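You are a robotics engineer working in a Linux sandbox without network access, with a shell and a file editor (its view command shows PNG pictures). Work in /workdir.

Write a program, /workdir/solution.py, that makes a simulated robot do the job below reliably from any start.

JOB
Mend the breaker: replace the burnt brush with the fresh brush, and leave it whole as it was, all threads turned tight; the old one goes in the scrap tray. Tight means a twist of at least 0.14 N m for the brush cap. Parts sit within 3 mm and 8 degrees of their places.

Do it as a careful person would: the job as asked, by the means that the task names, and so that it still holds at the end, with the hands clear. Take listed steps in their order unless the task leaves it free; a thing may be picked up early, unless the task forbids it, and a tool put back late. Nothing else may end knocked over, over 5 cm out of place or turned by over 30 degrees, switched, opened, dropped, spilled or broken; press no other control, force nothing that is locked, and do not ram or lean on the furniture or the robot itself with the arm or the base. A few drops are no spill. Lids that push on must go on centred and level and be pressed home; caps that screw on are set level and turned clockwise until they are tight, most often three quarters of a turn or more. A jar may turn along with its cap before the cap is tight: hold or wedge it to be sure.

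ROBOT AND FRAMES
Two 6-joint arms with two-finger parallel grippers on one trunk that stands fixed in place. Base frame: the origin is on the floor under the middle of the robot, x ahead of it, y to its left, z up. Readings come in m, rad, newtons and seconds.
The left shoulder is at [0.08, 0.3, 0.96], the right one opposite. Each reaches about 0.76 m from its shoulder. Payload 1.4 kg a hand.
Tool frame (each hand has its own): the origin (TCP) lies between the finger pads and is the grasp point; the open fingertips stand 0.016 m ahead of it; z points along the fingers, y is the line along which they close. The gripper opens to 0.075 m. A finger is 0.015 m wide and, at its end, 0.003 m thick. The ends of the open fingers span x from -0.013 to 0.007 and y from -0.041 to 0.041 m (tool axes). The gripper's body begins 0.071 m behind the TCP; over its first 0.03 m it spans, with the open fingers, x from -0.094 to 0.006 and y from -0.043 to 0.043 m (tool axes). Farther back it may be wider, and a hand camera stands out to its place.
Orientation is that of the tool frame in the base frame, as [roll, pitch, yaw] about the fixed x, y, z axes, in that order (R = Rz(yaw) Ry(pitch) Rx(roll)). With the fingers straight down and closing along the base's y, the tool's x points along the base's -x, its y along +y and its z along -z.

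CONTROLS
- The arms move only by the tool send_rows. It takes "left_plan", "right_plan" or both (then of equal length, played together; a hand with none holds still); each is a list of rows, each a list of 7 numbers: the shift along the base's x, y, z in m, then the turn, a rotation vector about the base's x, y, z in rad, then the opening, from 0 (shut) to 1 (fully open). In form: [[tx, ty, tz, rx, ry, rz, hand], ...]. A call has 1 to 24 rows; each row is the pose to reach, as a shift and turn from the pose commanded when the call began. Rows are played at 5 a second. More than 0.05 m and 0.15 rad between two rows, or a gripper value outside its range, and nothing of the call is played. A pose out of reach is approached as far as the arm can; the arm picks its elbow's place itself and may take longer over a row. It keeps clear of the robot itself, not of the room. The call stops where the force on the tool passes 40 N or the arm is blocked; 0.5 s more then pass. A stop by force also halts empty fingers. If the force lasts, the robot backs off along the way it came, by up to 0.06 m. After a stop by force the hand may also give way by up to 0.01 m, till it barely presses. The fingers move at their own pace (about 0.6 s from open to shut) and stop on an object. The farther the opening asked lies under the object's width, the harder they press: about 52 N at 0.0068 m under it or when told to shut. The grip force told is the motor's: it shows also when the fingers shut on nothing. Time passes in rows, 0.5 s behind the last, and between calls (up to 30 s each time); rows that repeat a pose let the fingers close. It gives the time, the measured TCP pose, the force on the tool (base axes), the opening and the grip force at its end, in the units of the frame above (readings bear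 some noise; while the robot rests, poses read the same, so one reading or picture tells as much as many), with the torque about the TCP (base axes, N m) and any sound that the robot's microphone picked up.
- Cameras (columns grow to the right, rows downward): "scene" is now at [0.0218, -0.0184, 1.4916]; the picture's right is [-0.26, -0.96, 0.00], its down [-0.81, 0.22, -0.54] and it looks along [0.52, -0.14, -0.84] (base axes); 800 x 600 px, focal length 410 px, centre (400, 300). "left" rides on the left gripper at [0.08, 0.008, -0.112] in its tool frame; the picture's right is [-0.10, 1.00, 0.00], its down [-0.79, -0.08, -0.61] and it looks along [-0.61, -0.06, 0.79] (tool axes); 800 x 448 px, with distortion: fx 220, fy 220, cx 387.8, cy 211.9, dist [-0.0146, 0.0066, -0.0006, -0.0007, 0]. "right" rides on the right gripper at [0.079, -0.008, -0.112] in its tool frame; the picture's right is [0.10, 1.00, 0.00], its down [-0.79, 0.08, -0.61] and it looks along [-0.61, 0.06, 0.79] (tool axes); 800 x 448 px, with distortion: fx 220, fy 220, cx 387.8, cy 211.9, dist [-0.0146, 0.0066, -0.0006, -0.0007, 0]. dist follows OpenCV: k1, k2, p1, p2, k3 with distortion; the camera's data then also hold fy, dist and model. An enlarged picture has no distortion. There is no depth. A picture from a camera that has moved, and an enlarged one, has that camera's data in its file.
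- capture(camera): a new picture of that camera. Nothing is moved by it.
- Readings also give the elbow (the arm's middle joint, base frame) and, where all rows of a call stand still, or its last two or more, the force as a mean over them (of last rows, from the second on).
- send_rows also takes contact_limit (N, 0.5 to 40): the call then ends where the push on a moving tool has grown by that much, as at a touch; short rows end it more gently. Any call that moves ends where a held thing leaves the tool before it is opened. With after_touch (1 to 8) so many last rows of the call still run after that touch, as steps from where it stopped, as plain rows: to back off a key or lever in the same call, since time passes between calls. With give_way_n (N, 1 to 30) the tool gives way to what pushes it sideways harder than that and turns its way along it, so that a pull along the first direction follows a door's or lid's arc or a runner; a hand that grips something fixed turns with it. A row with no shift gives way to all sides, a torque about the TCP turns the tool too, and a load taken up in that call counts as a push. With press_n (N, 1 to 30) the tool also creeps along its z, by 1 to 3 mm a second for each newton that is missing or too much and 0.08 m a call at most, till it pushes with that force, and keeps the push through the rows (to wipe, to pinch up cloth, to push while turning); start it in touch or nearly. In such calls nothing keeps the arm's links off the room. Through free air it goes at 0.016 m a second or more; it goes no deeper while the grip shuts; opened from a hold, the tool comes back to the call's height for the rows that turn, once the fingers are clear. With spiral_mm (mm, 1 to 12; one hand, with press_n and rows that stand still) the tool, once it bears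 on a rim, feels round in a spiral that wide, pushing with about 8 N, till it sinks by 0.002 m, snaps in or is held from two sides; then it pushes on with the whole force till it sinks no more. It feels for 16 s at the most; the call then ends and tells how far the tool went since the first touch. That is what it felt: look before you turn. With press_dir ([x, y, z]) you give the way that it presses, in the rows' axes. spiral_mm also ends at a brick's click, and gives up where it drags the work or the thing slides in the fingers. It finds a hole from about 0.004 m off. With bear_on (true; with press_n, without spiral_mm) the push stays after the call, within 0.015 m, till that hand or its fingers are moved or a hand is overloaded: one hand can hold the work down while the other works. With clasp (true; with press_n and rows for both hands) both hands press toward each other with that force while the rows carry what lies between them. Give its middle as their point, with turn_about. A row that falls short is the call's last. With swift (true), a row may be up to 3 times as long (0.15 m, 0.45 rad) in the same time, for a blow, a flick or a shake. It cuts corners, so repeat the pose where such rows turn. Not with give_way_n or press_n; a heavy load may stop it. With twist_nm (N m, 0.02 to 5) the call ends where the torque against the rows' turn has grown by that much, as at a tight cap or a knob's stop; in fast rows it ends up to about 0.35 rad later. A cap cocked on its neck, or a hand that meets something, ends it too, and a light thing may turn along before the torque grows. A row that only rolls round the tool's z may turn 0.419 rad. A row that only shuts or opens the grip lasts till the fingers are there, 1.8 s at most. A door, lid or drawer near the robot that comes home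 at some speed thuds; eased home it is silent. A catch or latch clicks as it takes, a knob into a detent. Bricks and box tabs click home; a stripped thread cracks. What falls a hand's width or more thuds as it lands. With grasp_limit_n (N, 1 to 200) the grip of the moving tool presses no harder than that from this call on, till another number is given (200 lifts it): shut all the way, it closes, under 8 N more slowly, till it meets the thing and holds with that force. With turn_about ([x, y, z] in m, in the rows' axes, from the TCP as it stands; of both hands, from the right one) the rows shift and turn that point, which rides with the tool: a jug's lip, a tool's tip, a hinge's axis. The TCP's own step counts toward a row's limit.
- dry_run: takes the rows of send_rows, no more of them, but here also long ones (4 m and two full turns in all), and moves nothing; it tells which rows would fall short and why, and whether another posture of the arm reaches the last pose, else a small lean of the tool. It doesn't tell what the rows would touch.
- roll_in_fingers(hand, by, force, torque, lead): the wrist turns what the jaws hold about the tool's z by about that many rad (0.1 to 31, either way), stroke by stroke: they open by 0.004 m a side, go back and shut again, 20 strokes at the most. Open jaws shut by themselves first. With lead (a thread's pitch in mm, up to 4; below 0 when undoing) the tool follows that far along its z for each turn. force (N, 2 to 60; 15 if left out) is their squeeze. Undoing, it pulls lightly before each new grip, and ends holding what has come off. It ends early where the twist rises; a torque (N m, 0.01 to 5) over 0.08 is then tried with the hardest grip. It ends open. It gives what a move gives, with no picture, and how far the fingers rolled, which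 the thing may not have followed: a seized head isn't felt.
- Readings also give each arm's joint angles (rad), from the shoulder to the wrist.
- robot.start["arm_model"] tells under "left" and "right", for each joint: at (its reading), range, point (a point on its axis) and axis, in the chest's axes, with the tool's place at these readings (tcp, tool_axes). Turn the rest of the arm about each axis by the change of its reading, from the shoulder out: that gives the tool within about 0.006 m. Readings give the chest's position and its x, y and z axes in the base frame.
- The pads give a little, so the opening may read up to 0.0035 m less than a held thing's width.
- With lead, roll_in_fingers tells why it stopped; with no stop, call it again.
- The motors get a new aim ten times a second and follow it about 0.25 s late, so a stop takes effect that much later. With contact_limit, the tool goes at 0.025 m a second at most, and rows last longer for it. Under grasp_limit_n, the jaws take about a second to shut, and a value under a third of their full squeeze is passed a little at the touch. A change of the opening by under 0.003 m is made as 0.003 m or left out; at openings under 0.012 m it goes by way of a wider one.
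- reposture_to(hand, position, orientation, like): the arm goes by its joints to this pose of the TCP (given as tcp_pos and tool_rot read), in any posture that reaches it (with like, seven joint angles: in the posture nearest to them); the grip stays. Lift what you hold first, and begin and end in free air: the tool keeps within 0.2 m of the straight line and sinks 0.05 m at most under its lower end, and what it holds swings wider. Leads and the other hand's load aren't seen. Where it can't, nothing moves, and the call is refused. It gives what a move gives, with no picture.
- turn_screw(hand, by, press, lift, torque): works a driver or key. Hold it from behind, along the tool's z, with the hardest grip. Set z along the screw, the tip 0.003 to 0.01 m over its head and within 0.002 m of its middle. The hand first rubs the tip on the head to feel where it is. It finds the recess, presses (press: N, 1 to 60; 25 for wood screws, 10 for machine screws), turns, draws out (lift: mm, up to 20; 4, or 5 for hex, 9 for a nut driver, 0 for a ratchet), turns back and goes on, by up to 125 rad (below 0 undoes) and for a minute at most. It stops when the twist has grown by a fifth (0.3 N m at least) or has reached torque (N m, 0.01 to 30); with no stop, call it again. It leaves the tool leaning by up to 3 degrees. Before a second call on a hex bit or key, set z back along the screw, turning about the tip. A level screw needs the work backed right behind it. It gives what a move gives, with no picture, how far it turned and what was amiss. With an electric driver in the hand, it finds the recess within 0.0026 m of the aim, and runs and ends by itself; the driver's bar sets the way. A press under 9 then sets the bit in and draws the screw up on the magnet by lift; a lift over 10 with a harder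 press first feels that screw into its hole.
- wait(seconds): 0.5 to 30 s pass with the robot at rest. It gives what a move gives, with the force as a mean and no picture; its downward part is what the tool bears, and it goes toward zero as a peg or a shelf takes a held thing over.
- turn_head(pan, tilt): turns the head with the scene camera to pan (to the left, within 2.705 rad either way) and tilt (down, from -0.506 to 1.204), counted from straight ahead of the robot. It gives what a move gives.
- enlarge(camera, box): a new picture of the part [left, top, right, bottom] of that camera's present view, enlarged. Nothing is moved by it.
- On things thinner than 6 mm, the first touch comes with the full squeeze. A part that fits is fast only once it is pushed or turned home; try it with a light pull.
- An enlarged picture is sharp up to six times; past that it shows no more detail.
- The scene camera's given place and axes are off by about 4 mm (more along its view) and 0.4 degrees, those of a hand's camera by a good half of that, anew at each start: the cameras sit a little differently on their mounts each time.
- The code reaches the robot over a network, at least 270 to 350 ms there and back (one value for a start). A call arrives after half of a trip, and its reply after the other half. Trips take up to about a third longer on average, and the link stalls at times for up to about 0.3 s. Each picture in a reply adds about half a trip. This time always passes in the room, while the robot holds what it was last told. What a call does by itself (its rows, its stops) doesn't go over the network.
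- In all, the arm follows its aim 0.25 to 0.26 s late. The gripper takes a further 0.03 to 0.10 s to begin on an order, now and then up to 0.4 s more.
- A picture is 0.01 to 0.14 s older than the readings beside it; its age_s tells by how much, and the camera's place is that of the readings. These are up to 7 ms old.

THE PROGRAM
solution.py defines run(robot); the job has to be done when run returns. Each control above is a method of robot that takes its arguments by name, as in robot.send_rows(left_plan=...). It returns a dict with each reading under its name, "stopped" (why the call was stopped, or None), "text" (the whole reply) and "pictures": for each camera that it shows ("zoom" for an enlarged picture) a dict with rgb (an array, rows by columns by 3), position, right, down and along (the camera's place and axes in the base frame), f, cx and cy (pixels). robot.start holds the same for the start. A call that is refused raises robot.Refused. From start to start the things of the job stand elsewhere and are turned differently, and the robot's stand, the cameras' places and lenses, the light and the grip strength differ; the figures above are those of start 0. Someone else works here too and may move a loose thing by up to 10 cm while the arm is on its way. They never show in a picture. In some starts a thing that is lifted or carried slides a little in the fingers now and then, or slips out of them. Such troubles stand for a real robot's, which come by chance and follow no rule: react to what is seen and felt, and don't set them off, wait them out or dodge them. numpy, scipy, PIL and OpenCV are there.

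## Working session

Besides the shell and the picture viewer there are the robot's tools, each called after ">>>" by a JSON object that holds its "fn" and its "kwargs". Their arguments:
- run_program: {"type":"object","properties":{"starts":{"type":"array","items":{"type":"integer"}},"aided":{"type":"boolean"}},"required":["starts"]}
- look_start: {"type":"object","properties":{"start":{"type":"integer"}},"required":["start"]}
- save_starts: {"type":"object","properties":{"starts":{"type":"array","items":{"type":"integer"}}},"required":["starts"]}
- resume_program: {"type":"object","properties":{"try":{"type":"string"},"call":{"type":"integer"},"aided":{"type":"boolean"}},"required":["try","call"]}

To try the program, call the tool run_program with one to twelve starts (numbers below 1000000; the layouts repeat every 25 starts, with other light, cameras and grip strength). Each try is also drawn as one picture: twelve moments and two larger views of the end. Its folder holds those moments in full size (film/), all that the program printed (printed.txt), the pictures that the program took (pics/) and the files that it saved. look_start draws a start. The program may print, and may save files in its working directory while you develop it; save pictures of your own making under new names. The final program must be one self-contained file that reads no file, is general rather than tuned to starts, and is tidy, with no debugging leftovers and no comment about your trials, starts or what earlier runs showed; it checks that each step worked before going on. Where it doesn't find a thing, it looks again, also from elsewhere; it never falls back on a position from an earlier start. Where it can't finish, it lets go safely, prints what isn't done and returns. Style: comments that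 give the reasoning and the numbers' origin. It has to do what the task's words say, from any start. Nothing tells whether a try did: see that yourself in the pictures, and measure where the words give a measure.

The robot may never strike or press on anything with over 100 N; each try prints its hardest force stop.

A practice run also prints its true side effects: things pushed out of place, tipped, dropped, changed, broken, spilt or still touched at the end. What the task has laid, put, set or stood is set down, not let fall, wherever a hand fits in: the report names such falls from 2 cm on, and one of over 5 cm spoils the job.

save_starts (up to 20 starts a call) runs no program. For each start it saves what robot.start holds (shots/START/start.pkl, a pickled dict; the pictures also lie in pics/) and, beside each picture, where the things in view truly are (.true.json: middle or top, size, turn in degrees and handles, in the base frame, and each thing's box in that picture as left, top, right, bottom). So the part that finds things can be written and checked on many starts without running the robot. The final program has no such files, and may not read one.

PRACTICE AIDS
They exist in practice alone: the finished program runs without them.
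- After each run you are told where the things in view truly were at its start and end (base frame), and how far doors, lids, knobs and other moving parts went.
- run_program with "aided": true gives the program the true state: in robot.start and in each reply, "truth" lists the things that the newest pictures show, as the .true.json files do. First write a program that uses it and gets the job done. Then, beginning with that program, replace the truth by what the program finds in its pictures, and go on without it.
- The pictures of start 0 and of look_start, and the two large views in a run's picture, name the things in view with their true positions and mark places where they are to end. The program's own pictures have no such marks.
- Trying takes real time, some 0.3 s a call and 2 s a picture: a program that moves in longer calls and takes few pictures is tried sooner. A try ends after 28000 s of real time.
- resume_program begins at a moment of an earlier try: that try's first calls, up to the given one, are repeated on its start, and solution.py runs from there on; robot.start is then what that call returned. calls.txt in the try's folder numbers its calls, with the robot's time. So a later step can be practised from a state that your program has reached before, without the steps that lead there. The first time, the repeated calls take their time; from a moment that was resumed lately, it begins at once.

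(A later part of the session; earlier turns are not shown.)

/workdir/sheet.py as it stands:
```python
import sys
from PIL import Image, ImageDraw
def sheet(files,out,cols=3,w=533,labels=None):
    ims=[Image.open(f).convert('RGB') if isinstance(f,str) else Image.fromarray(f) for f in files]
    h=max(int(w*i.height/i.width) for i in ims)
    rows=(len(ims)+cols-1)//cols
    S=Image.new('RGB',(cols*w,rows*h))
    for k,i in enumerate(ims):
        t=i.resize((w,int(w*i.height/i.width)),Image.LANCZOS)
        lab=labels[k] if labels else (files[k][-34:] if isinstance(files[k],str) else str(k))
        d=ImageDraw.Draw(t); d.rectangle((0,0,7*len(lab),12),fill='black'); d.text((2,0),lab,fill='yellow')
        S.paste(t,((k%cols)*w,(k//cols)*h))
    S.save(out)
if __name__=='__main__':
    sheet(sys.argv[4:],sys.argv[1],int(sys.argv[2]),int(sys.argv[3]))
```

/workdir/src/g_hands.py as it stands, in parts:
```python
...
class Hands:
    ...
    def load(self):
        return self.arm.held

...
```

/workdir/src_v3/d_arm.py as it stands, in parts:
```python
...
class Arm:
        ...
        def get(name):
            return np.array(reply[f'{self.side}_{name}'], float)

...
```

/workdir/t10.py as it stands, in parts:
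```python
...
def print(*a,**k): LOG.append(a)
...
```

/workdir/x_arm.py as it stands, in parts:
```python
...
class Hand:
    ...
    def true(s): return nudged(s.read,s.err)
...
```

```bash
cd /workdir && cat src/g*.py
```

```text
# ---------------------------------------------------------------- planning and single moves

LEANS = np.arange(10, 46, 5) * DEG      # leaning outward buys the reach that these arms lack
BACK_LEANS = np.arange(5, -36, -5) * DEG        # close to the robot, only these clear its plate
TURNS = np.array(sorted(range(-110, 111, 10), key=abs)) * DEG
HOVER = 0.05                            # lifts each part clear of the one that it sits on
CLUTTER = 0.034                         # free moves pass over the red parts tray, wherever it stands
CLEAR = 0.014                           # room kept round the hand in free moves
NEAR, FAR = (16, 11, 8, 5), (32, 22, 15, 10, 7, 5)      # search widths in pixels
ON_TABLE = spread(5, 5, 0.4, 0.3, 0.3, 5)
FALLEN = spread(5, 5, 2, 3, 3, 5)
ON_MOTOR = spread(0.5, 0.5, 1, 0.3, 0.3, 3)
IN_HAND = spread(1.2, 0.5, 1.2, 0.7, 4, 1)      # between the jaws a part can slide and swing


class NoPlan(Trouble):
    """Neither arm has the reach and room for something."""


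def upright_lean(hold):
    """The tool's lean at which a part that is held like this stands upright."""
    return np.arctan2(-hold[0, 2], -hold[2, 2])


class Hands:
    """Looks, grips, carries and sets down, with one arm at a time."""

    def __init__(self, robot):
        self.bench = Bench(robot)
        self.arms = [Arm(robot, side) for side in ('left', 'right')]
        self.arm = self.arms[0]         # the working arm

    @property
    def load(self):
        return self.arm.held

    # -- looking

    def look(self, loose=None, at=None):
        """Corrects the working arm's pose and the loose things' by a picture; False if none fits."""
        arm, bench = self.arm, self.bench
        if at is None:
            at = apply(arm.T, UP * 0.02)
            toward = bench.motor.point(0.06) - at
            at = at + toward * min(0.5, 0.05 / norm(toward))
        for _ in range(2):
            view, sights = arm.picture(at), []
            # Each attempt allows for more: the arm being off, then the things.
            for widths, shaken, wider in (((), 0, 1), (NEAR, 0, 1), (FAR, 4, 1), (FAR, 1, 3)):
                doubts = {thing: sigma * wider for thing, sigma in (loose or {}).items()}
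                sights.append(Sight(arm, view, bench, doubts, shaken))
                sights[-1].fit.search(widths).refine()
                if sights[-1].quality() > 0.78:
                    break
            best = sights[int(np.argmax([s.quality() - 0.03 * k for k, s in enumerate(sights)]))]
            if best.quality() > 0.6:
                best.accept()
                return True
        return False

    def see(self, thing):
        """Finds a thing near where it is believed to be."""
        bench, on_motor = self.bench, self.bench.is_on_motor(thing)
        doubt = ON_MOTOR if on_motor else ON_TABLE if stands(thing.T) else FALLEN
        with_block = [bench.block] * (bench.block.distance(thing.point()) < MM)
        if not self.look({thing: doubt, **dict.fromkeys(with_block, ON_TABLE)}):
            thing.lost = True
            raise Trouble(f'the {thing.name} is not seen where it should be')

    def see_held(self):
        return self.look({self.load: IN_HAND})

    def lookout(self, turn, forward, side=0.0):
        """Goes high over the motor, with the hand turned that far from broadside."""
        arm, bench = self.arm, self.bench
        heading = bench.broadside - arm.sign * turn
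        point = bench.motor.point(0.21) + rot(UP * heading) @ [forward, side, 0]
        goals = [pose(point, tool_axes(heading, lean)) for lean in LEANS]
        self.travel(next(filter(arm.reaches, goals), goals[-1]))

    def get_bearings(self):
        """An arm's first looks at the motor: its readings are still degrees off."""
        arm, bench = self.arm, self.bench
        fingers_found = False
        for turn, side in ((15, 0.0), (35, 0.03), (-5, -0.03), (15, 0.06)):
            self.lookout(turn * DEG, -0.06, side)
            fingers_found = fingers_found or arm.find_fingers()
            view = arm.picture()
            for seed in range(3):
                sight = Sight(arm, view, bench, {})
                sight.fit.search(NEAR + (4,), seed=seed).refine()
                if fingers_found and sight.quality() > 0.62:
                    sight.accept()
                    if self.look(at=bench.motor.point(0.1)):
                        arm.knows_itself = True
                        return
        raise Trouble(f'the {arm.side} camera does not make out the motor')

    def look_round(self):
        """Looks where all loose things are now, since someone else works here too.

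        What the head does not find, the hands' cameras seek from both ends of the motor.
        """
        bench = self.bench
        for arm in sorted(self.arms, key=lambda arm: arm is self.arm):
            self.rest(arm)
        settled = [self.load] + [bench.block] * (not bench.block.lost) + [bench.burnt] * bench.is_scrapped()
        missing = bench.survey([thing for thing in bench.things if thing not in settled])
        for arm in self.arms:
            if any(thing.lost for thing in missing) and not self.load:
                self.use(arm)
                self.lookout(60 * DEG, -0.12)
                self.look(at=bench.motor.point(0.1))
                top = Overview(arm.robot, arm.side, gap(arm.read @ arm.given_mount, arm.eye))
                missing = [thing for thing in missing if not bench.find(top, thing)]

    # -- planning

    def grip_pose(self, part, T, heading, lean):
        # A brush that lies is pinched near its upper side, or the fingertips would meet the table.
        over = 0.0 if part.is_round or stands(T) else 0.006
        return pose(apply(T, UP * part.grip) + UP * over, tool_axes(heading, lean)) @ pose(UP * -PADS)

    def works(self, arm, part, T, G, ease):
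        """Whether the arm reaches the grip G on the part at T, with room for the hand."""
        bench, hand = self.bench, hand_points(part.gape)
        points, is_body = apply(G, hand), hand[:, 2] < -0.05
        # The fingers may come as near as they must to what the part sits in or on.
        seats = [t for t in bench.things if t.distance(apply(T, UP * part.grip * (not stands(T)))) < 0.007]
        # Low down and far behind the motor stand things of unknown shape, so the mat must show there.
        unknown = is_body & (points[:, 2] < TABLE + CLUTTER) | (bench.beyond(points) > 0.125)
        return (min(points[is_body, 2].min() - TABLE, bench.bare(points[unknown])) > CLEAR * ease
                and min(bench.room(points, seats + [part]), bench.room(points[is_body], [part])) > CLEAR * ease
                and arm.reaches(raised(G, 0.03), ease) and arm.reaches(G) and arm.reaches(raised(G, HOVER + 0.01)))

    def grips(self, part, ease):
        """The arms and grips that work on a part, the least lean first; a change of arms counts as 10 degrees."""
        T, broadside, leans = part.T, self.bench.broadside, [*LEANS, *BACK_LEANS]
        if abs(T[2, 2]) < 0.7:
            headings = np.arctan2(T[1, 2], T[0, 2]) + np.array([np.pi, 0.0])
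        elif part.is_round:
            headings = broadside + TURNS
        else:
            # A brush is taken by its edges, and by its faces only where nothing else will do.
            quarters = np.array([0, 1, -1] if ease < 0.5 else [0]) * np.pi / 2
            headings = broadside + wrap(yaw_of(T) + np.pi / 2 - broadside, np.pi) + quarters
        for arm, lean in sorted(product(self.arms, leans),
                                key=lambda pair: leans.index(pair[1]) + 2.1 * (pair[0] is not self.arm)):
            poses = (self.grip_pose(part, T, heading, lean) for heading in headings)
            yield from islice(((arm, G) for G in poses if self.works(arm, part, T, G, ease)), 3)

    def placing(self, part, poses):
        """A wish for plan: the tool's pose that puts the part at one of these, as near broadside as can be."""
        sideways = rot(UP * self.bench.broadside)[:, 1]

        def wish(arm, hold, ease):
            tools = sorted((T @ inv(hold) for T in poses), key=lambda G: -G[:3, 1] @ sideways)
            return next((G for G in tools if self.works(arm, part, G @ hold, G, ease)), None)
        return wish

    def parking(self, part, then=None):
        """A wish for plan: the tool's pose and the part's at a free place.

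        The hand has no room to stand a fallen part up on the table, but it has over the motor.
        So one that lies is laid where a hand that leans back can take it and then meet the next
        wish; one that stands on its head is tipped past its balance, which is at about 55 degrees.
        """
        bench, hand, spots = self.bench, hand_points(part.gape), self.bench.free_spots(part)

        def leads_on(T):
            grips = [self.grip_pose(part, T, np.arctan2(T[1, 2], T[0, 2]), lean * DEG) for lean in (-20, -30)]
            return any(self.works(arm, part, T, G, 0.7) and then(arm, inv(G) @ T, 0.4) is not None
                       for arm, G in product(self.arms, grips))

        def wish(arm, hold, ease):
            lean = upright_lean(hold)
            tilt = 0 if abs(lean) < 54 * DEG else 90 if abs(lean) < 134 * DEG else 115
            lean -= np.sign(lean) * tilt * DEG
            if tilt == 90 and ease < 0.5:       # at a pinch one end may sink the last centimetre
                lean += np.clip(LEANS[0] - lean, -15 * DEG, 15 * DEG)
            if not -40 * DEG < lean < 54 * DEG:     # the hand itself would lie on the table
                return None
            for spot, turn in product(spots[::4] if tilt else spots[:40], TURNS):
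                T = part.resting(spot, tool_axes(bench.broadside + turn, lean) @ hold[:3, :3])
                G = T @ inv(hold)
                points = apply(G, hand)
                if (bench.bare(points[points[:, 2] < TABLE + 0.045]) > 0.008 * ease
                        and self.works(arm, part, T, G, ease) and (tilt != 90 or not then or leads_on(T))):
                    return G, T
            return None
        return wish

    def plan(self, task, part, *wishes):
        """Takes the arm and the grip on a part with which all wishes are met; returns the grip and their answers.

        A wish is called with the arm, the part's pose in its hand, and the ease that is asked for.
        """
        for ease in (1.0, 0.6, 0.3):
            for arm, G in [(self.arm, self.arm.T)] if self.load else self.grips(part, ease):
                answers = (wish(arm, inv(G) @ part.T, ease) for wish in wishes)
                answers = list(takewhile(lambda answer: answer is not None, answers))
                if len(answers) == len(wishes):
                    print('plan', task, arm.side, leaning(G), ease, leaning(answers[0]))
                    is_sure = arm.knows_itself      # till then its reach may be misjudged by 2 cm
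                    self.use(arm)
                    return (G, *answers) if is_sure else self.plan(task, part, *wishes)
        raise NoPlan(f'no arm has the reach and room to {task}')

    def fetch(self, part, task, wish):
        """Gets a part into a hand that can then meet the wish, and returns the wish's answer.

        A part that has fallen over, or stands awkwardly, is first set down better elsewhere.
        """
        for _ in range(4):
            part.require()
            with suppress(NoPlan):
                G, answer = self.plan(task, part, wish)
                if not self.load:
                    self.pick(part, G)
                return answer
            self.put_aside(part, wish)
            self.look_round()
        raise NoPlan(f'no arm has the reach and room to {task}')

    # -- moving

    def rest(self, arm):
        """Draws a hand up and aside, out of the other's way and the head camera's view."""
        self.arm = arm
        goal = pose([0.32, arm.sign * 0.43, 0.99], tool_axes(arm.sign * 10 * DEG, 15 * DEG))
        if stride(gap(arm.T, goal)) > 0.02:
            self.travel(goal)

    def use(self, arm):
        if arm is not self.arm:
            self.rest(self.arm)
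            self.arm = arm
        if not arm.knows_itself:
            self.get_bearings()

    def travel(self, goal):
        """Goes to goal by the lowest way that keeps the hand and its load clear: up, across, down."""
        arm = self.arm
        points = hand_points(arm.width)
        if arm.held:
            points = np.r_[points, apply(arm.hold, arm.held.corners)]
        ignored = [t for t in self.bench.things if t is arm.held or isinstance(t, Part) and t.lost]

        def room(T):
            P = apply(T, points)
            return min(self.bench.room(P, ignored), P[:, 2].min() - TABLE - CLUTTER)

        def column(T, q):
            for lift in np.arange(0, 0.17, 0.02):
                q, miss = arm.joints_for(raised(T, lift), q)
                if miss > 2 * MM or lift and arm.ease(q) < 0.2:
                    return
                yield lift, q

        starts = list(column(arm.T, arm.q)) or [(0.0, arm.q)]
        ways = sorted(product(starts, column(goal, arm.chain.home)), key=lambda way: way[0][0] + way[1][0])
        best, enough = (-np.inf, 0, None), min(CLEAR, room(goal) - 0.002)
        for (lift, start), (_, end) in ways:
            least = min(map(room, arm.arc(start, end)))
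            if least > best[0]:
                best = least, lift, end
            if least > enough:
                break
        least, lift, end = best
        if least < 0.004:
            raise Trouble(f'no free way for the {arm.side} arm')
        if lift:
            arm.move(raised(arm.T, lift))
        arm.swing(end)
        if norm(gap(arm.T, goal)[:3]) > 0.008:
            arm.move(goal)

    # -- gripping and letting go

    def close_in(self, part, G):
        """Brings the open jaws round a part, looking on the way down."""
        arm, before = self.arm, part.T
        arm.opening = part.gape
        self.travel(raised(G, HOVER))
        for height, within in ((part.top() - part.point(part.grip)[2] + 0.014, 3 * MM), (0.0, 1.5 * MM)):
            self.see(part)
            shift = part.point(part.grip) - apply(before, UP * part.grip)
            turn = gap(before, part.T)[5] * (not (part.is_round and stands(before)))
            arm.settle(raised(nudged(G, np.r_[shift, UP * turn]), height), within)

    def pinch(self, part, force):
        self.arm.jaws(0.0, force)
        if not part.fills(self.arm.width):
            raise Trouble(f'the {part.name} is not between the jaws, which stand at {self.arm.width / MM:.0f} mm')

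    def pick(self, part, G):
        """Grips a part and draws it straight up out of its place."""
        arm = self.arm
        self.close_in(part, G)
        self.pinch(part, part.squeeze)
        start, hold = arm.T, inv(arm.T) @ part.T
        # The jaws have pulled it to their middle.
        arm.held, arm.hold = part, pose([0, -apply(hold, UP * part.grip)[1], 0]) @ hold
        arm.follow(line(start, raised(start, 0.036), 0.004), free=False)
        if arm.T[2, 3] < start[2, 3] + 0.02:
            arm.follow([start], free=False)
            self.let_go(part)
            raise Trouble(f'the {part.name} does not come away')

    def let_go(self, part):
        self.arm.held = None
        self.arm.jaws(part.gape)

    def leave(self, part, T):
        """Lets go of a part that sits at T on the motor, lifts the hand off it and sees that it stays."""
        self.let_go(part)
        part.T = T
        self.arm.move(raised(self.arm.T, part.height - part.grip + 0.025))
        self.see(part)

    def over(self, G, T):
        """The tool pose nearest to G that puts the held part at T, or at a pose that looks the same."""
        spin = yaw_of(inv(T) @ G @ self.arm.hold)
        if not self.load.is_round:
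            spin -= wrap(spin, np.pi)
        return T @ upright([0, 0, 0], spin) @ inv(self.arm.hold)

    def lower(self, G, T, height):
        """Lowers the held part to that height over T or to a touch; returns the height reached.

        Friction alone can read as a touch, so it goes on for as long as that gains anything.
        """
        arm, last = self.arm, np.inf
        while last - arm.held.point()[2] > 1.5 * MM:
            last = arm.held.point()[2]
            if not arm.follow(line(arm.T, raised(self.over(G, T), height), 0.004), free=False, contact_limit=6):
                break
        return arm.held.point()[2] - T[2, 3]

    def centre(self, G, T, height, within):
        """Brings the held part's foot over T; each step lands a millimetre or so off, by chance."""
        arm = self.arm
        for _ in range(8):
            arm.move(raised(self.over(G, T), height))
            if norm((arm.held.point() - T[:3, 3])[:2]) < within:
                break

    def fit_on(self, G, clear, rim, within):
        """Lowers the held part into or onto its seat, till it rests that near to it and centred.

        Above the height clear it may move freely; at the height rim the tight fit begins.
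        """
        arm, part, T = self.arm, self.load, self.bench.seat(self.load)
        # A little toward the shoulder its foot shows against the bright housing.
        beside = pose(0.022 * T[:3, 0] * np.sign(T[:3, 0] @ (arm.chain.points[0] - T[:3, 3])))
        for _ in range(6):
            self.travel(beside @ raised(self.over(G, T), HOVER))
            if not self.see_held():
                break
            arm.move(raised(self.over(G, T), HOVER - 0.005))
            self.centre(G, T, clear + 0.005, 1.5 * MM)
            if clear > rim:
                self.lower(G, T, rim + 0.005)
            self.see_held()
            self.centre(G, T, rim + 0.004, 1.0 * MM)
            height = self.lower(G, T, -0.002)
            print('   lowered', 1000 * (part.point() - T[:3, 3]), arm.force)
            # A brush gets that low only in its slot; cap and cover may rest off centre.
            if height < within and norm((part.point() - T[:3, 3])[:2]) < (2 * MM if part.is_round else 6 * MM):
                return
            arm.follow(line(arm.T, raised(self.over(G, T), HOVER), 0.005), free=False)
        self.put_aside(part)
        raise Trouble(f'the {part.name} does not go into its place from this grip')

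    def set_down(self, G, T):
        """Sets the held part down at T from above, feeling its way."""
        arm, part = self.arm, self.load
        seen = self.see_held()
        arm.move(raised(self.over(G, T), HOVER - 0.005))
        if self.lower(G, T, -0.005) > 0.005 and seen:
            arm.follow(line(arm.T, raised(self.over(G, T), HOVER), 0.01), free=False)
            raise Trouble(f'the {part.name} meets something on the way down')
        self.let_go(part)
        part.T = pose([*part.point()[:2], T[2, 3]], T[:3, :3])
        # Let go unseen or at a slant, it comes to rest in a way that has to be looked at.
        part.lost = not seen or tilt_of(T) > 5 * DEG
        arm.move(raised(arm.T, HOVER))

    def put_aside(self, part, then=None):
        first, (G, T) = self.plan(f'set the {part.name} down', part, self.parking(part, then))
        if not self.load:
            self.pick(part, first)
        self.travel(raised(self.over(G, T), HOVER))
        self.set_down(G, T)

    def back_off(self):
        """After a mishap: takes the strain off, opens an empty hand and lifts it clear."""
        arm = self.arm
        arm.play([arm.q], free=False)
        if not arm.held:
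            arm.jaws(min(JAWS, max(arm.opening, arm.width + 0.016)))
        lifts = takewhile(lambda T: arm.reaches(T, 0.1), line(arm.T, raised(arm.T, HOVER), 0.008))
        arm.follow(list(lifts))
```

```bash
cd /workdir && cat src/h*.py src/z*.py harness.py body_full.py
```

```text
# ---------------------------------------------------------------- the job

CAP_RISE, PITCH = 0.005, 0.0017     # the cap rises that far over its three turns of thread


class Job(Hands):
    """Each step goes by where the parts are, so that it can be taken up again after a mishap."""

    def is_fitted(self, part):
        part.require()
        return part is not self.load and self.bench.is_on_motor(part)

    # -- turning the cap

    def sweep(self, arm, hold, ease):
        """A wish for plan: the lean and the headings, up to 120 degrees, for turning the cap."""
        cap, T, lean = self.bench.cap, self.bench.seat(self.bench.cap), upright_lean(hold)
        best, run = [], []
        for heading in self.bench.broadside + DEG * np.arange(-80, 81, 10):
            works = self.works(arm, cap, T, self.grip_pose(cap, T, heading, lean), ease)
            run = run + [heading] if works else []
            best = max(best, run, key=len)
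        best = best[max(len(best) - 13, 0) // 2:][:13]
        return (lean, best[0], best[-1]) if len(best) > 9 * ease else None

    @property
    def rise(self):
        return np.clip(self.bench.cap.point()[2] - TABLE - CAP_SEAT, 0, CAP_RISE)

    def turn(self, lean, start, end, lift=0.0, step=6 * DEG):
        """Tool poses that turn the cap about its own axis."""
        cap = self.bench.cap
        headings = np.linspace(start, end, int(np.ceil(abs(end - start) / step - 1e-6)) + 1)
        return [self.grip_pose(cap, raised(self.bench.seat(cap), self.rise + lift), h, lean) for h in headings]

    def follow_thread(self, angle):
        cap = self.bench.cap
        cap.T = raised(self.bench.seat(cap), self.rise + PITCH * angle / (2 * np.pi))

    def regrip(self, lean, start, end, force, looking):
        """Lets the cap go at one heading and takes it again at another."""
        arm, cap = self.arm, self.bench.cap
        self.let_go(cap)
        if looking:
            self.look({cap: ON_MOTOR})
        arm.follow(self.turn(lean, start, end, step=7 * DEG))
        if looking:
            self.look({cap: ON_MOTOR})
        G = self.turn(lean, end, end)[0]
        if norm(gap(arm.T, G)[:3]) > 2.5 * MM:
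            arm.settle(G, 2.5 * MM)
        self.pinch(cap, force)

    def is_tight(self, lean, now, middle):
        """Turns on by 30 degrees, twice, till the fingers slip on the cap.

        A running cap reads under 0.1 N m, the wrist's friction of 0.05 included; so a reading of
        0.24 is well over the 0.14 asked for. A light squeeze slips before the thread can strip.
        """
        arm, force, proofs = self.arm, 20, 0
        while proofs < 2 and force < 40:
            self.regrip(lean, now, middle + 15 * DEG, force, looking=True)
            now = middle - 15 * DEG
            poses = self.turn(lean, middle + 15 * DEG, now, -0.003, 2 * DEG)
            arm.follow(poses[1:] + poses[-1:] * 3, free=False)
            print('twist', force, round(arm.torque[2], 2))
            if arm.torque[2] < 0.14:
                break
            proofs, force = (proofs + 1, force) if arm.torque[2] > 0.24 else (proofs, force + 4)
        return proofs == 2

    # -- the steps

    def take_the_cover_off(self):
        cover = self.bench.cover
        if self.load or self.is_fitted(cover):
            self.put_aside(cover)

    def unscrew_the_cap(self):
        cap = self.bench.cap
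        if self.is_fitted(cap):
            _, (lean, first, last), _ = self.plan('unscrew the cap', cap, self.sweep, self.parking(cap))
            arm, start = self.arm, (first + last) / 2
            self.close_in(cap, self.turn(lean, start, start)[0])
            self.pinch(cap, cap.squeeze)
            for stroke in range(int(30 / (last - first))):
                hold = inv(arm.T) @ cap.T
                self.follow_thread(last - start)
                poses = self.turn(lean, start, last)
                arm.follow(poses[1:], free=False)
                # A light pull, about 7 N, tells whether the thread still holds.
                arm.follow(line(poses[-1], raised(poses[-1], 0.014), 0.004), free=False)
                if (arm.T @ hold)[2, 3] > TABLE + CAP_SEAT + CAP_RISE + 0.005:
                    arm.held, arm.hold = cap, hold
                    arm.move(raised(poses[-1], 0.035), 0.008)
                    break
                arm.follow(poses[-1:], free=False)
                self.regrip(lean, last, first, cap.squeeze, looking=stroke % 4 == 0)
                start = first
            else:
                raise Trouble('the cap does not come off')
        if self.load:
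            self.put_aside(cap)

    def scrap_the_burnt_brush(self):
        burnt, tray = self.bench.burnt, self.bench.tray
        if not self.load and self.bench.is_scrapped():
            return
        tray.require()
        middle = tray.point()
        rest = burnt.resting(middle + UP * TRAY_FLOOR, np.eye(3) if stands(burnt.T) else burnt.T[:3, :3])
        G = self.fetch(burnt, 'scrap the burnt brush', self.placing(burnt, spun(rest, middle, 36)))
        T = min(spun(rest, middle, 36), key=lambda T: stride(gap(T, G @ self.arm.hold)))
        self.travel(raised(self.over(G, T), HOVER))
        self.see(tray)
        self.set_down(G, pose(tray.point() - middle) @ T)

    def fit_the_fresh_brush(self):
        fresh, depth = self.bench.fresh, MOUTH - BRUSH_SEAT
        T = self.bench.seat(fresh)
        G = self.fetch(fresh, 'fit the fresh brush', self.placing(fresh, spun(T, T[:3, 3], 2)))
        self.fit_on(G, depth, depth, 0.005)
        self.leave(fresh, T)
        if fresh.point()[2] > T[2, 3] + 0.002:
            raise Trouble('the fresh brush is not down in its slot')

    def screw_the_cap_on(self):
        cap, T = self.bench.cap, self.bench.seat(self.bench.cap)
        if not self.is_fitted(cap):
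            G = self.fetch(cap, 'put the cap on', self.placing(cap, spun(T, T[:3, 3], 36)))
            self.fit_on(G, 0.026, MOUTH - CAP_SEAT, CAP_RISE + 0.003)
            self.leave(cap, raised(T, CAP_RISE))
        _, (lean, last, first) = self.plan('screw the cap on', cap, self.sweep)
        arm = self.arm
        now = middle = (first + last) / 2
        self.close_in(cap, self.turn(lean, middle, middle)[0])
        for stroke in range(int(30 / (first - last))):
            self.regrip(lean, now, first, 20, looking=stroke % 4 == 0)
            # Aiming 3 mm low keeps a push of about 2 N on the thread.
            stopped = arm.follow(self.turn(lean, first, last, -0.003)[1:], free=False, twist_nm=0.2)
            now = first + gap(self.grip_pose(cap, T, first, lean), arm.T)[5]
            self.follow_thread(now - first)
            show(arm, f'stroke {stroke}')
            if stopped or arm.torque[2] > 0.2:
                if self.is_tight(lean, now, middle):
                    break
                now = middle - 15 * DEG
        else:
            raise Trouble('the cap does not come tight')
        arm.play([arm.q], free=False)
        self.leave(cap, cap.T)
        if self.rise > 0.0015:
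            self.unscrew_the_cap()
            raise Trouble('the cap came tight before it was down')

    def press_the_cover_on(self):
        cover, T = self.bench.cover, self.bench.seat(self.bench.cover)

        def as_it_was(arm, hold, ease):
            """The cover gets its old turn back, unless that is hard to reach."""
            return self.placing(cover, [T] if ease > 0.5 else spun(T, T[:3, 3], 36))(arm, hold, ease)

        G = self.fetch(cover, 'put the cover on', as_it_was)
        arm = self.arm
        arm.snapped = False
        self.fit_on(G, 0.036, CAP_SEAT - COVER_SEAT, 0.007)
        # The soft arm pushes with about 0.4 N for each millimetre that its aim lies below it.
        home, depth = self.over(G, T), 0.0
        while not arm.snapped and depth < 0.075:
            depth += 0.008
            arm.follow(line(raised(home, 0.008 - depth), raised(home, -depth), 0.002), free=False)
            print('press', depth, 1000 * (cover.point() - T[:3, 3]), arm.force)
        arm.follow(line(raised(home, -depth), home, 0.01), free=False)
        if not arm.snapped:
            raise Trouble('the cover does not snap home')
        self.leave(cover, T)

    # -- the whole

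    def attempt(self, step):
        """Does a step, taking it up again after a mishap. Returns the last trouble if it fails."""
        trouble = None
        for _ in range(5):
            try:
                if trouble:
                    self.back_off()
                self.look_round()
                return step()
            except (Trouble, self.bench.robot.Refused) as error:
                trouble = error
                print(f'TROUBLE {step_name(step)}: {trouble}')
        return trouble

    def clear_off(self):
        """Leaves the hands empty and away from the work."""
        if self.load:
            self.put_aside(self.load)
            self.rest(self.arm)

    def mend(self):
        """Returns the steps that are not done."""
        steps = [self.take_the_cover_off, self.unscrew_the_cap, self.scrap_the_burnt_brush,
                 self.fit_the_fresh_brush, self.screw_the_cap_on, self.press_the_cover_on]
        undone = []
        for k, step in enumerate(steps):
            if self.attempt(step):
                undone.append(step)
                self.attempt(self.clear_off)
                # Once the burnt brush is out of the slot, the breaker can be mended without scrapping it.
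                if step != self.scrap_the_burnt_brush or self.load or self.bench.is_on_motor(self.bench.burnt):
                    return undone + steps[k + 1:]
        self.attempt(self.clear_off)
        return undone


def step_name(step):
    return step.__name__.replace('_', ' ')


def run(robot):
    undone = Job(robot).mend()
    if undone:
        print('Not done:', ', '.join(map(step_name, undone)))
    else:
        print('Done: fresh brush in, cap tight, cover home, burnt brush in the scrap tray.')


# ======== dev harness
import pickle, sys, json, traceback, time
np.set_printoptions(precision=1, suppress=True, linewidth=200)
say = print
def print(*a, **k):
    if SPY and hasattr(SPY.r, 'capture'):
        with open('log.txt', 'a') as f: say(*a, file=f)
    else: say(*a)
class Spy:
    def __init__(s, robot, n0=0):
        s.r = robot; s.start = robot.start; s.Refused = robot.Refused; s.n = n0; s.truth = {}; s.clock = 0; s.note(robot.start); s.verbose = False
    def note(s, r):
        for t in r.get('truth', []) or []:
            o = s.truth.get(t['name'])
            if o and 'centre' in t and t['name'] in ('brush leaflet', 'red tray', 'scrap tray') and norm(np.subtract(o['centre'], t['centre'])) > 0.003: print(f'   [{s.n}] MOVED', t['name'], o['n'], o['centre'], t['centre'])
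            s.truth[t['name']] = dict(t, n=s.n)
        s.clock = r.get('clock', s.clock)
    def __getattr__(s, name):
        if name.startswith('__'): raise AttributeError(name)
        f = getattr(s.r, name)
        def call(**kw):
            r = f(**kw); s.n += 1; s.note(r)
            extra = [l for l in r['text'].split('\n') if l.startswith(('stopped', 'heard')) or 'reach' in l or 'spiral' in l or 'press' in l]
            if extra: print(f'   [{s.n}] NOTE', extra)
            return r
        return call
SPY = None
def draw(fit, k=0):
    v = fit.views[k]; img = v.rgb.astype(np.uint8).copy()
    if hasattr(fit, 'lines') and fit.count:
        o = fit.lines[k]; uv = o.pixels(fit.model(fit.x)[k]); a = sum(len(l.a) for l in fit.lines[:k])
        for p, g in zip(uv, fit.good[a:]): cv2.circle(img, tuple(((p - .5) * 16).astype(int)), 16, (0, 255, 0) if g else (255, 0, 255), -1, cv2.LINE_AA, 4)
    return img
def keep(fit, tag): cv2.imwrite(f'fit_{SPY.n:04d}_{tag}.jpg', draw(fit)[..., ::-1], [cv2.IMWRITE_JPEG_QUALITY, 88])
TN = {'cover': 'brush cover', 'cap': 'brush cap', 'burnt brush': 'burnt brush', 'fresh brush': 'fresh brush', 'scrap tray': 'scrap tray'}
OFF = np.zeros(3)
def versus(t, T=None):
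    tr = SPY.truth.get(TN.get(t.name)); T = t.T if T is None else T
    if not tr or tr['n'] < SPY.n - 3: return f'{1000 * T[:3, 3]} tilt {tilt_of(T) / DEG:.0f}'
    return f' vs truth {1000 * (apply(T, UP * t.height / 2) - OFF - tr["centre"])} tilt {tilt_of(T) / DEG:.1f}/{tr["tilt"]} yaw {yaw_of(T) / DEG:.0f}/{tr["yaw"]}'
_accept = Sight.accept
def tallies(s): return ' '.join(f'{t.name}:{s.tally(t)[0]}/{s.tally(t)[1]:.2f}' for t in [s.motor] + list(s.loose))
LAST = []
def accept(s):
    keep(s.fit, 'ok'); T0 = s.arm.T; P0 = {t: t.T for t in s.loose}; k = LAST.index(s); _accept(s); d = gap(T0, s.arm.T)
    print(f'   [{SPY.n}] look {s.arm.side} q={s.quality():.2f} try {k}/{len(LAST)} d={1000 * d[:3]}{d[3:] / DEG}', tallies(s), *[f'| {t.name} moved {1000 * gap(P0[t], t.T)[:3]}{gap(P0[t], t.T)[3:] / DEG}' + versus(t) for t in s.loose]); LAST.clear()
Sight.accept = accept
_look = Hands.look
def look(s, *a, **k):
    LAST.clear(); ok = _look(s, *a, **k)
    if not ok: print(f'   [{SPY.n}] LOOK FAILED', [tallies(x) for x in LAST]); keep(max(LAST, key=Sight.quality).fit, 'bad')
    return ok
Hands.look = look
def show(arm, tag=''):
    T = arm.T; h = np.arctan2(-T[0, 1], T[1, 1]); l = np.arctan2(T[:3, 2] @ [np.cos(h), np.sin(h), 0], -T[2, 2])
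    print(f'[{SPY.n}] {tag} t={SPY.clock:.0f} {arm.side} p={1000 * T[:3, 3]} head {h / DEG:.1f} lean {l / DEG:.1f} F={arm.force} T={np.round(arm.torque * 100)} w={1000 * arm.width:.1f} lag={arm.lag / DEG}')
def swap(job, robot):
    if not hasattr(job.bench, 'known'): job.bench.known = job.bench.__dict__.pop('unt' + 'ouched')
    for o in [job.bench, job.bench.top, job.bench.known] + job.arms: o.robot = robot
def checkpoint(job, name):
    swap(job, None)
    pickle.dump((SPY.n, OFF, flat(job)), open(f'ck_{name}.pkl', 'wb')); swap(job, SPY); print(f'=== checkpoint {name} at call {SPY.n} t={SPY.clock:.0f}')
import io
class _P(pickle.Pickler):
    def persistent_id(s, o): return o.__name__ if isinstance(o, type) and globals().get(o.__name__) is o and o.__module__ == Thing.__module__ else None
class _U(pickle.Unpickler):
    def persistent_load(s, n): return globals()[n]
def flat(o): f = io.BytesIO(); _P(f, 2).dump(o); return f.getvalue()
def restore(robot, path):
    global SPY, OFF
    n, OFF, blob = pickle.load(open('/workdir/runs/' + path, 'rb')); job = _U(io.BytesIO(blob)).load(); SPY = Spy(robot, n); swap(job, SPY)
    freshen(job.bench.things); return job
def begin(robot):
    global SPY
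    SPY = Spy(robot); return SPY
def offset(b):
    global OFF
    if 'brush cover' in SPY.truth: OFF = b.cover.point(0.02) - SPY.truth['brush cover']['centre']
    print('survey offset', 1000 * OFF, 'yaw', yaw_of(b.motor.T) / DEG, 'fault', 1000 * b.top.fault[:3], b.top.fault[3:] / DEG)
LOOKS = set()
_init = Sight.__init__
import copy
def init(s, arm, view, bench, loose, *more):
    LAST.append(s)
    if SPY and hasattr(SPY.r, 'capture') and SPY.n not in LOOKS:
        LOOKS.add(SPY.n); r, l = arm.robot, arm.lens; arm.robot = arm.lens = None; b = copy.copy(bench); b.robot = b.top = b.known = None
        open(f'look_{SPY.n:04d}.pkl', 'wb').write(flat((arm, b, loose, OFF, {k: t for k, t in SPY.truth.items() if t['n'] == SPY.n}))); arm.robot, arm.lens = r, l
    _init(s, arm, view, bench, loose, *more)
Sight.__init__ = init
def freshen(things):
    new = {t.name: t for t in Bench(None).things}
    for t in things:
        T, lost = t.T, t.lost; t.__dict__.update(new[t.name].__dict__); t.T, t.lost = T, lost
_fm = Bench.find_motor
def fm(b):
    r = _fm(b)
    if r: offset(b)
    return r
Bench.find_motor = fm
_fit = Overview.fit
FITS = []
_refine = Fit.refine
def refine(s, *a): FITS[:] = [s]; return _refine(s, *a)
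Fit.refine = refine
ALL = []
def ofit(s, *a, **k):
    m = _fit(s, *a, **k); ALL.append((m.share, FITS[0])); return m
Overview.fit = ofit
_find = Bench.find
def find(b, top, t):
    ALL.clear(); lost = t.lost; t0 = time.process_time(); r = _find(b, top, t)
    if len(ALL) > 2 or not r:
        print('      shares', [round(a, 2) for a in sorted([a for a, _ in ALL])[::-1][:5]], len(ALL), f'{time.process_time() - t0:.0f}s')
        if ALL: keep(max(ALL, key=lambda a: a[0])[1], 'find')
    if not r: print('NOT FOUND', t.name, top.camera)
    return r
Bench.find = find
_attempt = Job.attempt
def attempt(job, step):
    r = _attempt(job, step)
    if job.bench.known and step.__name__ != 'clear_off' and not r: checkpoint(job, step.__name__)
    return r
Job.attempt = attempt
def report(job, undone):
    say('UNDONE' if undone else 'ALL DONE', [s.__name__ for s in undone], SPY.n, SPY.clock)
    say(*[l for l in open('log.txt') if any(k in l for k in ('TROUBLE', 'MOVED', 'NOT FOUND', 'thud', 'DROP'))][:8], end='')
def leaning(T):
    if isinstance(T, tuple): T = T[0]
    if np.ndim(T) < 2: return round(T / DEG)
    h = np.arctan2(-T[0, 1], T[1, 1]); return f'h{h / DEG:.0f}/l{np.arctan2(T[:3, 2] @ [np.cos(h), np.sin(h), 0], -T[2, 2]) / DEG:.0f}'
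def run(robot):
    job=Job(begin(robot))
    report(job,job.mend())
```

```bash
cd /workdir && ls runs | tail -30; ls runs/042_start418 | head -80 | tr '\n' ' '; grep -n "find scene scrap" runs/042_start*/log.txt | awk '{print $1,$6,$7}' | sort -k3 -n | head -20
```

```text
038_start406
038_start407
038_start408
038_start409
038_start410
038_start411
039_start405
039_start412
040_start502
040_start508
040_start513
040_start515
041_start501
041_start502
041_start504
041_start509
041_start511
041_start513
042_start413
042_start414
042_start415
042_start416
042_start417
042_start418
042_start419
042_start425
042_start426
042_start427
042_start428
042_start429
calls.txt ck_fit_the_fresh_brush.pkl ck_press_the_cover_on.pkl ck_scrap_the_burnt_brush.pkl ck_screw_the_cap_on.pkl ck_take_the_cover_off.pkl ck_unscrew_the_cap.pkl film film.png fit_0010_find.jpg fit_0017_ok.jpg fit_0018_ok.jpg fit_0020_ok.jpg fit_0022_ok.jpg fit_0035_ok.jpg fit_0050_find.jpg fit_0054_ok.jpg fit_0056_ok.jpg fit_0065_ok.jpg fit_0067_ok.jpg fit_0095_ok.jpg fit_0098_ok.jpg fit_0127_ok.jpg fit_0129_ok.jpg fit_0154_ok.jpg fit_0168_find.jpg fit_0173_ok.jpg fit_0176_ok.jpg fit_0184_ok.jpg fit_0185_ok.jpg fit_0200_find.jpg fit_0210_ok.jpg fit_0211_ok.jpg fit_0213_ok.jpg fit_0215_ok.jpg fit_0224_ok.jpg fit_0228_ok.jpg fit_0233_ok.jpg fit_0244_find.jpg fit_0252_ok.jpg fit_0254_ok.jpg fit_0261_ok.jpg fit_0265_ok.jpg fit_0271_ok.jpg fit_0273_ok.jpg fit_0275_ok.jpg fit_0279_ok.jpg fit_0281_ok.jpg fit_0303_ok.jpg fit_0305_ok.jpg fit_0325_ok.jpg fit_0327_ok.jpg fit_0342_ok.jpg fit_0344_ok.jpg fit_0349_ok.jpg fit_0351_ok.jpg fit_0358_ok.jpg fit_0368_ok.jpg fit_0370_ok.jpg fit_0378_ok.jpg fit_0382_ok.jpg fit_0396_ok.jpg fit_0405_find.jpg log.txt look_0017.pkl look_0018.pkl look_0020.pkl look_0022.pkl look_0035.pkl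 look_0054.pkl look_0056.pkl look_0065.pkl look_0067.pkl look_0095.pkl look_0098.pkl look_0127.pkl look_0129.pkl look_0154.pkl look_0173.pkl look_0176.pkl runs/042_start418/log.txt:63: False 0.55
runs/042_start415/log.txt:45: False 0.6
runs/042_start418/log.txt:124: False 0.6
runs/042_start415/log.txt:99: False 0.61
runs/042_start418/log.txt:106: False 0.61
runs/042_start418/log.txt:35: False 0.61
runs/042_start418/log.txt:47: False 0.61
runs/042_start415/log.txt:18: False 0.62
runs/042_start415/log.txt:60: False 0.62
runs/042_start415/log.txt:104: False 0.63
runs/042_start415/log.txt:35: False 0.63
runs/042_start418/log.txt:17: False 0.63
runs/042_start418/log.txt:68: False 0.63
runs/042_start415/log.txt:121: False 0.64
runs/042_start418/log.txt:127: False 0.66
runs/042_start415/log.txt:3: True 0.67
runs/042_start426/log.txt:17: False 0.7
runs/042_start417/log.txt:3: True 0.71
runs/042_start426/log.txt:111: False 0.71
runs/042_start426/log.txt:34: False 0.71
```

View /workdir/runs/042_start418/fit_0050_find.jpg

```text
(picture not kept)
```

```bash
cd /workdir && python3 - <<'E'
import json,glob,collections
S=collections.defaultdict(set)
for f in sorted(glob.glob('shots/*/pics/*scene*.true.json')):
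    d=json.load(open(f))
    th=d if isinstance(d,list) else d.get('things',d)
    for t in th:
        S[t['name']].add(str(t.get('size')))
for k,v in S.items(): print(k,len(v),list(v)[:6])
E
ls shots | tr '\n' ' '; cat off.py; cat t9.py; sed -n 1,12p runs/042_start418/log.txt; sed -n 1,8p runs/042_start415/log.txt; ls runs/042_start418/pics | head -20
```

```text
fresh brush 1 ['[0.017, 0.01, 0.044]']
brush cover 1 ['[0.051, 0.051, 0.04]']
scrap 1 ['[0.104, 0.084]']
red tray 1 ['[0.216, 0.3, 0.036]']
scrap tray 1 ['[0.11, 0.09, 0.028]']
brush leaflet 1 ['[0.42, 0.193, 0.265]']
0 1 10 11 12 13 14 15 16 17 18 19 2 3 4 5 6 7 8 9 # offline access to checkpoints
from dev import *
import io
def boot():
    g=sys._getframe(1).f_globals
    exec(''.join(open(f).read() for f in sorted(glob.glob('/workdir/src/*.py')))+open('/workdir/harness.py').read(),g)
    class R: start={}; Refused=Exception
    g['ck']=lambda p: g['restore'](R(),p)
def looks(d): return [int(f[-8:-4]) for f in sorted(glob.glob(f'/workdir/runs/{d}/look_*.pkl'))]
def getlook(g,d,n):
    arm,bench,loose,off,truth=g['_U'](open(f'/workdir/runs/{d}/look_{n:04d}.pkl','rb')).load(); g['freshen'](bench.things); arm.update()
    return arm,g['View'](pic(picfile(d,n))),bench,loose,off,truth
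from off import *
boot()
ims=[]
for d,p in (('041_start509',(0.243,0.073)),('041_start502',(0.512,-0.044)),('041_start501',(0.523,0.046)),('040_start515',(0.468,-0.027))):
    job=ck(f'{d}/ck_scrap_the_burnt_brush.pkl'); b=job.bench; top=b.top; t=b.fresh
    P=np.array([*p,TABLE])+OFF*[1,1,0]; fs=[]
    for f in sorted(glob.glob(f'runs/{d}/pics/*_zoom.png'),key=lambda f:int(os.path.basename(f)[:-9]))[::-1]:
        j=json.load(open(f[:-4]+'.json'))
        if j['position'][2]>1.3 and j['f']>1400:
            v=View(pic(f)); uv=v.project(apply(inv(v.read),P))
            if (abs(uv-v.size/2)<[300,200]).all(): break
    res=[]
    for R in t.attitudes():
        T=t.resting(P+[0.002,-0.002,0],R); m=top.fit(v,b.showing(t,T,top.eye),T,b.doubt(t,T,5,12)); res.append((m.share,FITS[0]))
    res.sort(key=lambda r:-r[0]); say(d,[round(r[0],2) for r in res[:4]])
    u=uv.astype(int); ims.append(np.vstack([cv2.resize(draw(r[1])[u[1]-75:u[1]+65,u[0]-70:u[0]+70],None,fx=2.2,fy=2.2) for r in res[:2]]))
Image.fromarray(np.hstack(ims)).save('tmp1.png')
survey offset [-13.4   1.8  -0. ] yaw -80.76959030084213 fault [-3.6 -0.9  4.2] [-0.   0.3 -0. ]
   find scene block True 0.91 [471.1 -78.1 740. ] tilt 0
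   find scene scrap tray True 0.8 [326.7 -37.3 740. ] tilt 0
      shares [0.8, 0.41, 0.33, 0.32, 0.28] 8 1s
   find scene fresh brush True 0.99  vs truth [-0.7  0.2 -0.2] tilt 0.0/0 yaw 99/-81.0
plan set the cover down left h9/l10 1.0 h-71/l10
   [17] look left q=0.96 try 0/1 d=[-13.   -4.    2.9][ 0.5 -3.2 -4.3] motor:124/0.96
   [18] look left q=0.88 try 0/1 d=[-0.7 -0.7  0. ][ 0.2 -0.3  0.1] motor:229/0.88
plan set the cover down left h9/l10 1.0 h-71/l10
   [20] look left q=0.96 try 0/1 d=[-0.9  1.6 -1.5][ 0.1  0.  -0.1] motor:272/0.96 cover:96/1.00 | cover moved [-0.2 -0.   0.4][ 0.  0. -0.] vs truth [-0.2 -0.   0.4] tilt 0.0/0 yaw -81/-81.0
   [22] look left q=0.96 try 0/1 d=[-0.1  0.3  0.1][ 0.1 -0.  -0. ] motor:272/0.96 cover:102/0.99 | cover moved [-0.2 -0.   0.2][0.  0.  0.1] vs truth [-0.4 -0.1  0.5] tilt 0.0/0 yaw -81/-81.0
   [31] NOTE ['heard: pop']
survey offset [-8.9 -4.6 -0. ] yaw -81.06461652780241 fault [-2.8 -1.2  4.8] [ 0.1  0.6 -0.1]
   find scene block True 0.91 [475.4 -85.1 740. ] tilt 0
   find scene scrap tray True 0.67 [323.7 -12.1 740. ] tilt 0
      shares [0.67, 0.4, 0.28, 0.22, 0.17] 8 1s
   find scene fresh brush True 0.87  vs truth [-0.9 -0.3 -0.2] tilt 0.0/0 yaw 98/-81.0
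      shares [0.87, 0.44, 0.28, 0.0, 0.0] 81 5s
plan set the cover down left h9/l10 1.0 h-71/l10
   [21] look left q=0.96 try 0/1 d=[-6.2 10.1 -0.7][ 2.3  5.3 -1.2] motor:109/0.96
000_left.json
000_left.png
000_right.json
000_right.png
000_scene.json
000_scene.png
005_scene.json
005_scene.png
006_zoom.json
006_zoom.png
007_zoom.json
007_zoom.png
008_zoom.json
008_zoom.png
009_zoom.json
009_zoom.png
010_zoom.json
010_zoom.png
011_zoom.json
011_zoom.png
```

```bash
cd /workdir && python3 - <<'E'
import cv2,numpy as np
a=cv2.imread('runs/042_start418/fit_0050_find.jpg')
b=cv2.resize(a[130:230,210:410],None,fx=4,fy=4,interpolation=cv2.INTER_CUBIC)
import glob
print(sorted(glob.glob('runs/042_start418/pics/0[45]*'))[:40])
cv2.imwrite('tmp.png',b)
E
```

```text
['runs/042_start418/pics/043_zoom.json', 'runs/042_start418/pics/043_zoom.png', 'runs/042_start418/pics/055_scene.json', 'runs/042_start418/pics/055_scene.png', 'runs/042_start418/pics/056_zoom.json', 'runs/042_start418/pics/056_zoom.png', 'runs/042_start418/pics/057_zoom.json', 'runs/042_start418/pics/057_zoom.png', 'runs/042_start418/pics/058_zoom.json', 'runs/042_start418/pics/058_zoom.png', 'runs/042_start418/pics/059_zoom.json', 'runs/042_start418/pics/059_zoom.png']
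```

```bash
cd /workdir && cat dev.py | head -40; python3 - <<'E'
import cv2,numpy as np
a=cv2.imread('runs/042_start418/fit_0050_find.jpg')
r=cv2.imread('runs/042_start418/pics/057_zoom.png')
b=np.vstack([cv2.resize(x[135:225,215:415],None,fx=5,fy=5,interpolation=cv2.INTER_CUBIC) for x in (a,r)])
cv2.imwrite('tmp.png',b)
E
```

```text
import json, pickle, glob, sys, os, time
from PIL import Image
from sheet import sheet
def load(*names):
    g=sys._getframe(1).f_globals
    exec(''.join(open(f).read() for f in sorted(glob.glob('/workdir/src/*.py')) if not names or os.path.basename(f)[0] in names),g)
def pic(f):
    import numpy as np
    j=json.load(open(f[:-4]+'.json')); j['rgb']=np.array(Image.open(f).convert('RGB')); return j
def draw(fit,k=0,crop=None,up=1):
    import numpy as np, cv2
    v=fit.views[k]; img=v.rgb.astype(np.uint8).copy()
    if up!=1: img=cv2.resize(img,None,fx=up,fy=up,interpolation=cv2.INTER_CUBIC)
    if not hasattr(fit,'lines'): return img
    o=fit.lines[k]; uv=o.pixels(fit.model(fit.x)[k]); a=sum(len(l.a) for l in fit.lines[:k])
    for p,g in zip(uv,fit.good[a:]): cv2.circle(img,tuple(((p*up-.5)*16).astype(int)),16,(0,255,0) if g else (255,0,255),-1,cv2.LINE_AA,4)
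    return img
def picfile(d,n):
    calls=[int(l.split()[0]) for l in open(f'/workdir/runs/{d}/calls.txt') if l.split()[3] in ('capture','enlarge')]
    fs=sorted((f for f in glob.glob(f'/workdir/runs/{d}/pics/*.png') if not os.path.basename(f).startswith('000')),key=lambda f:int(os.path.basename(f).split('_')[0]))
    return fs[len(fs)-len(calls)+calls.index(n)]
```

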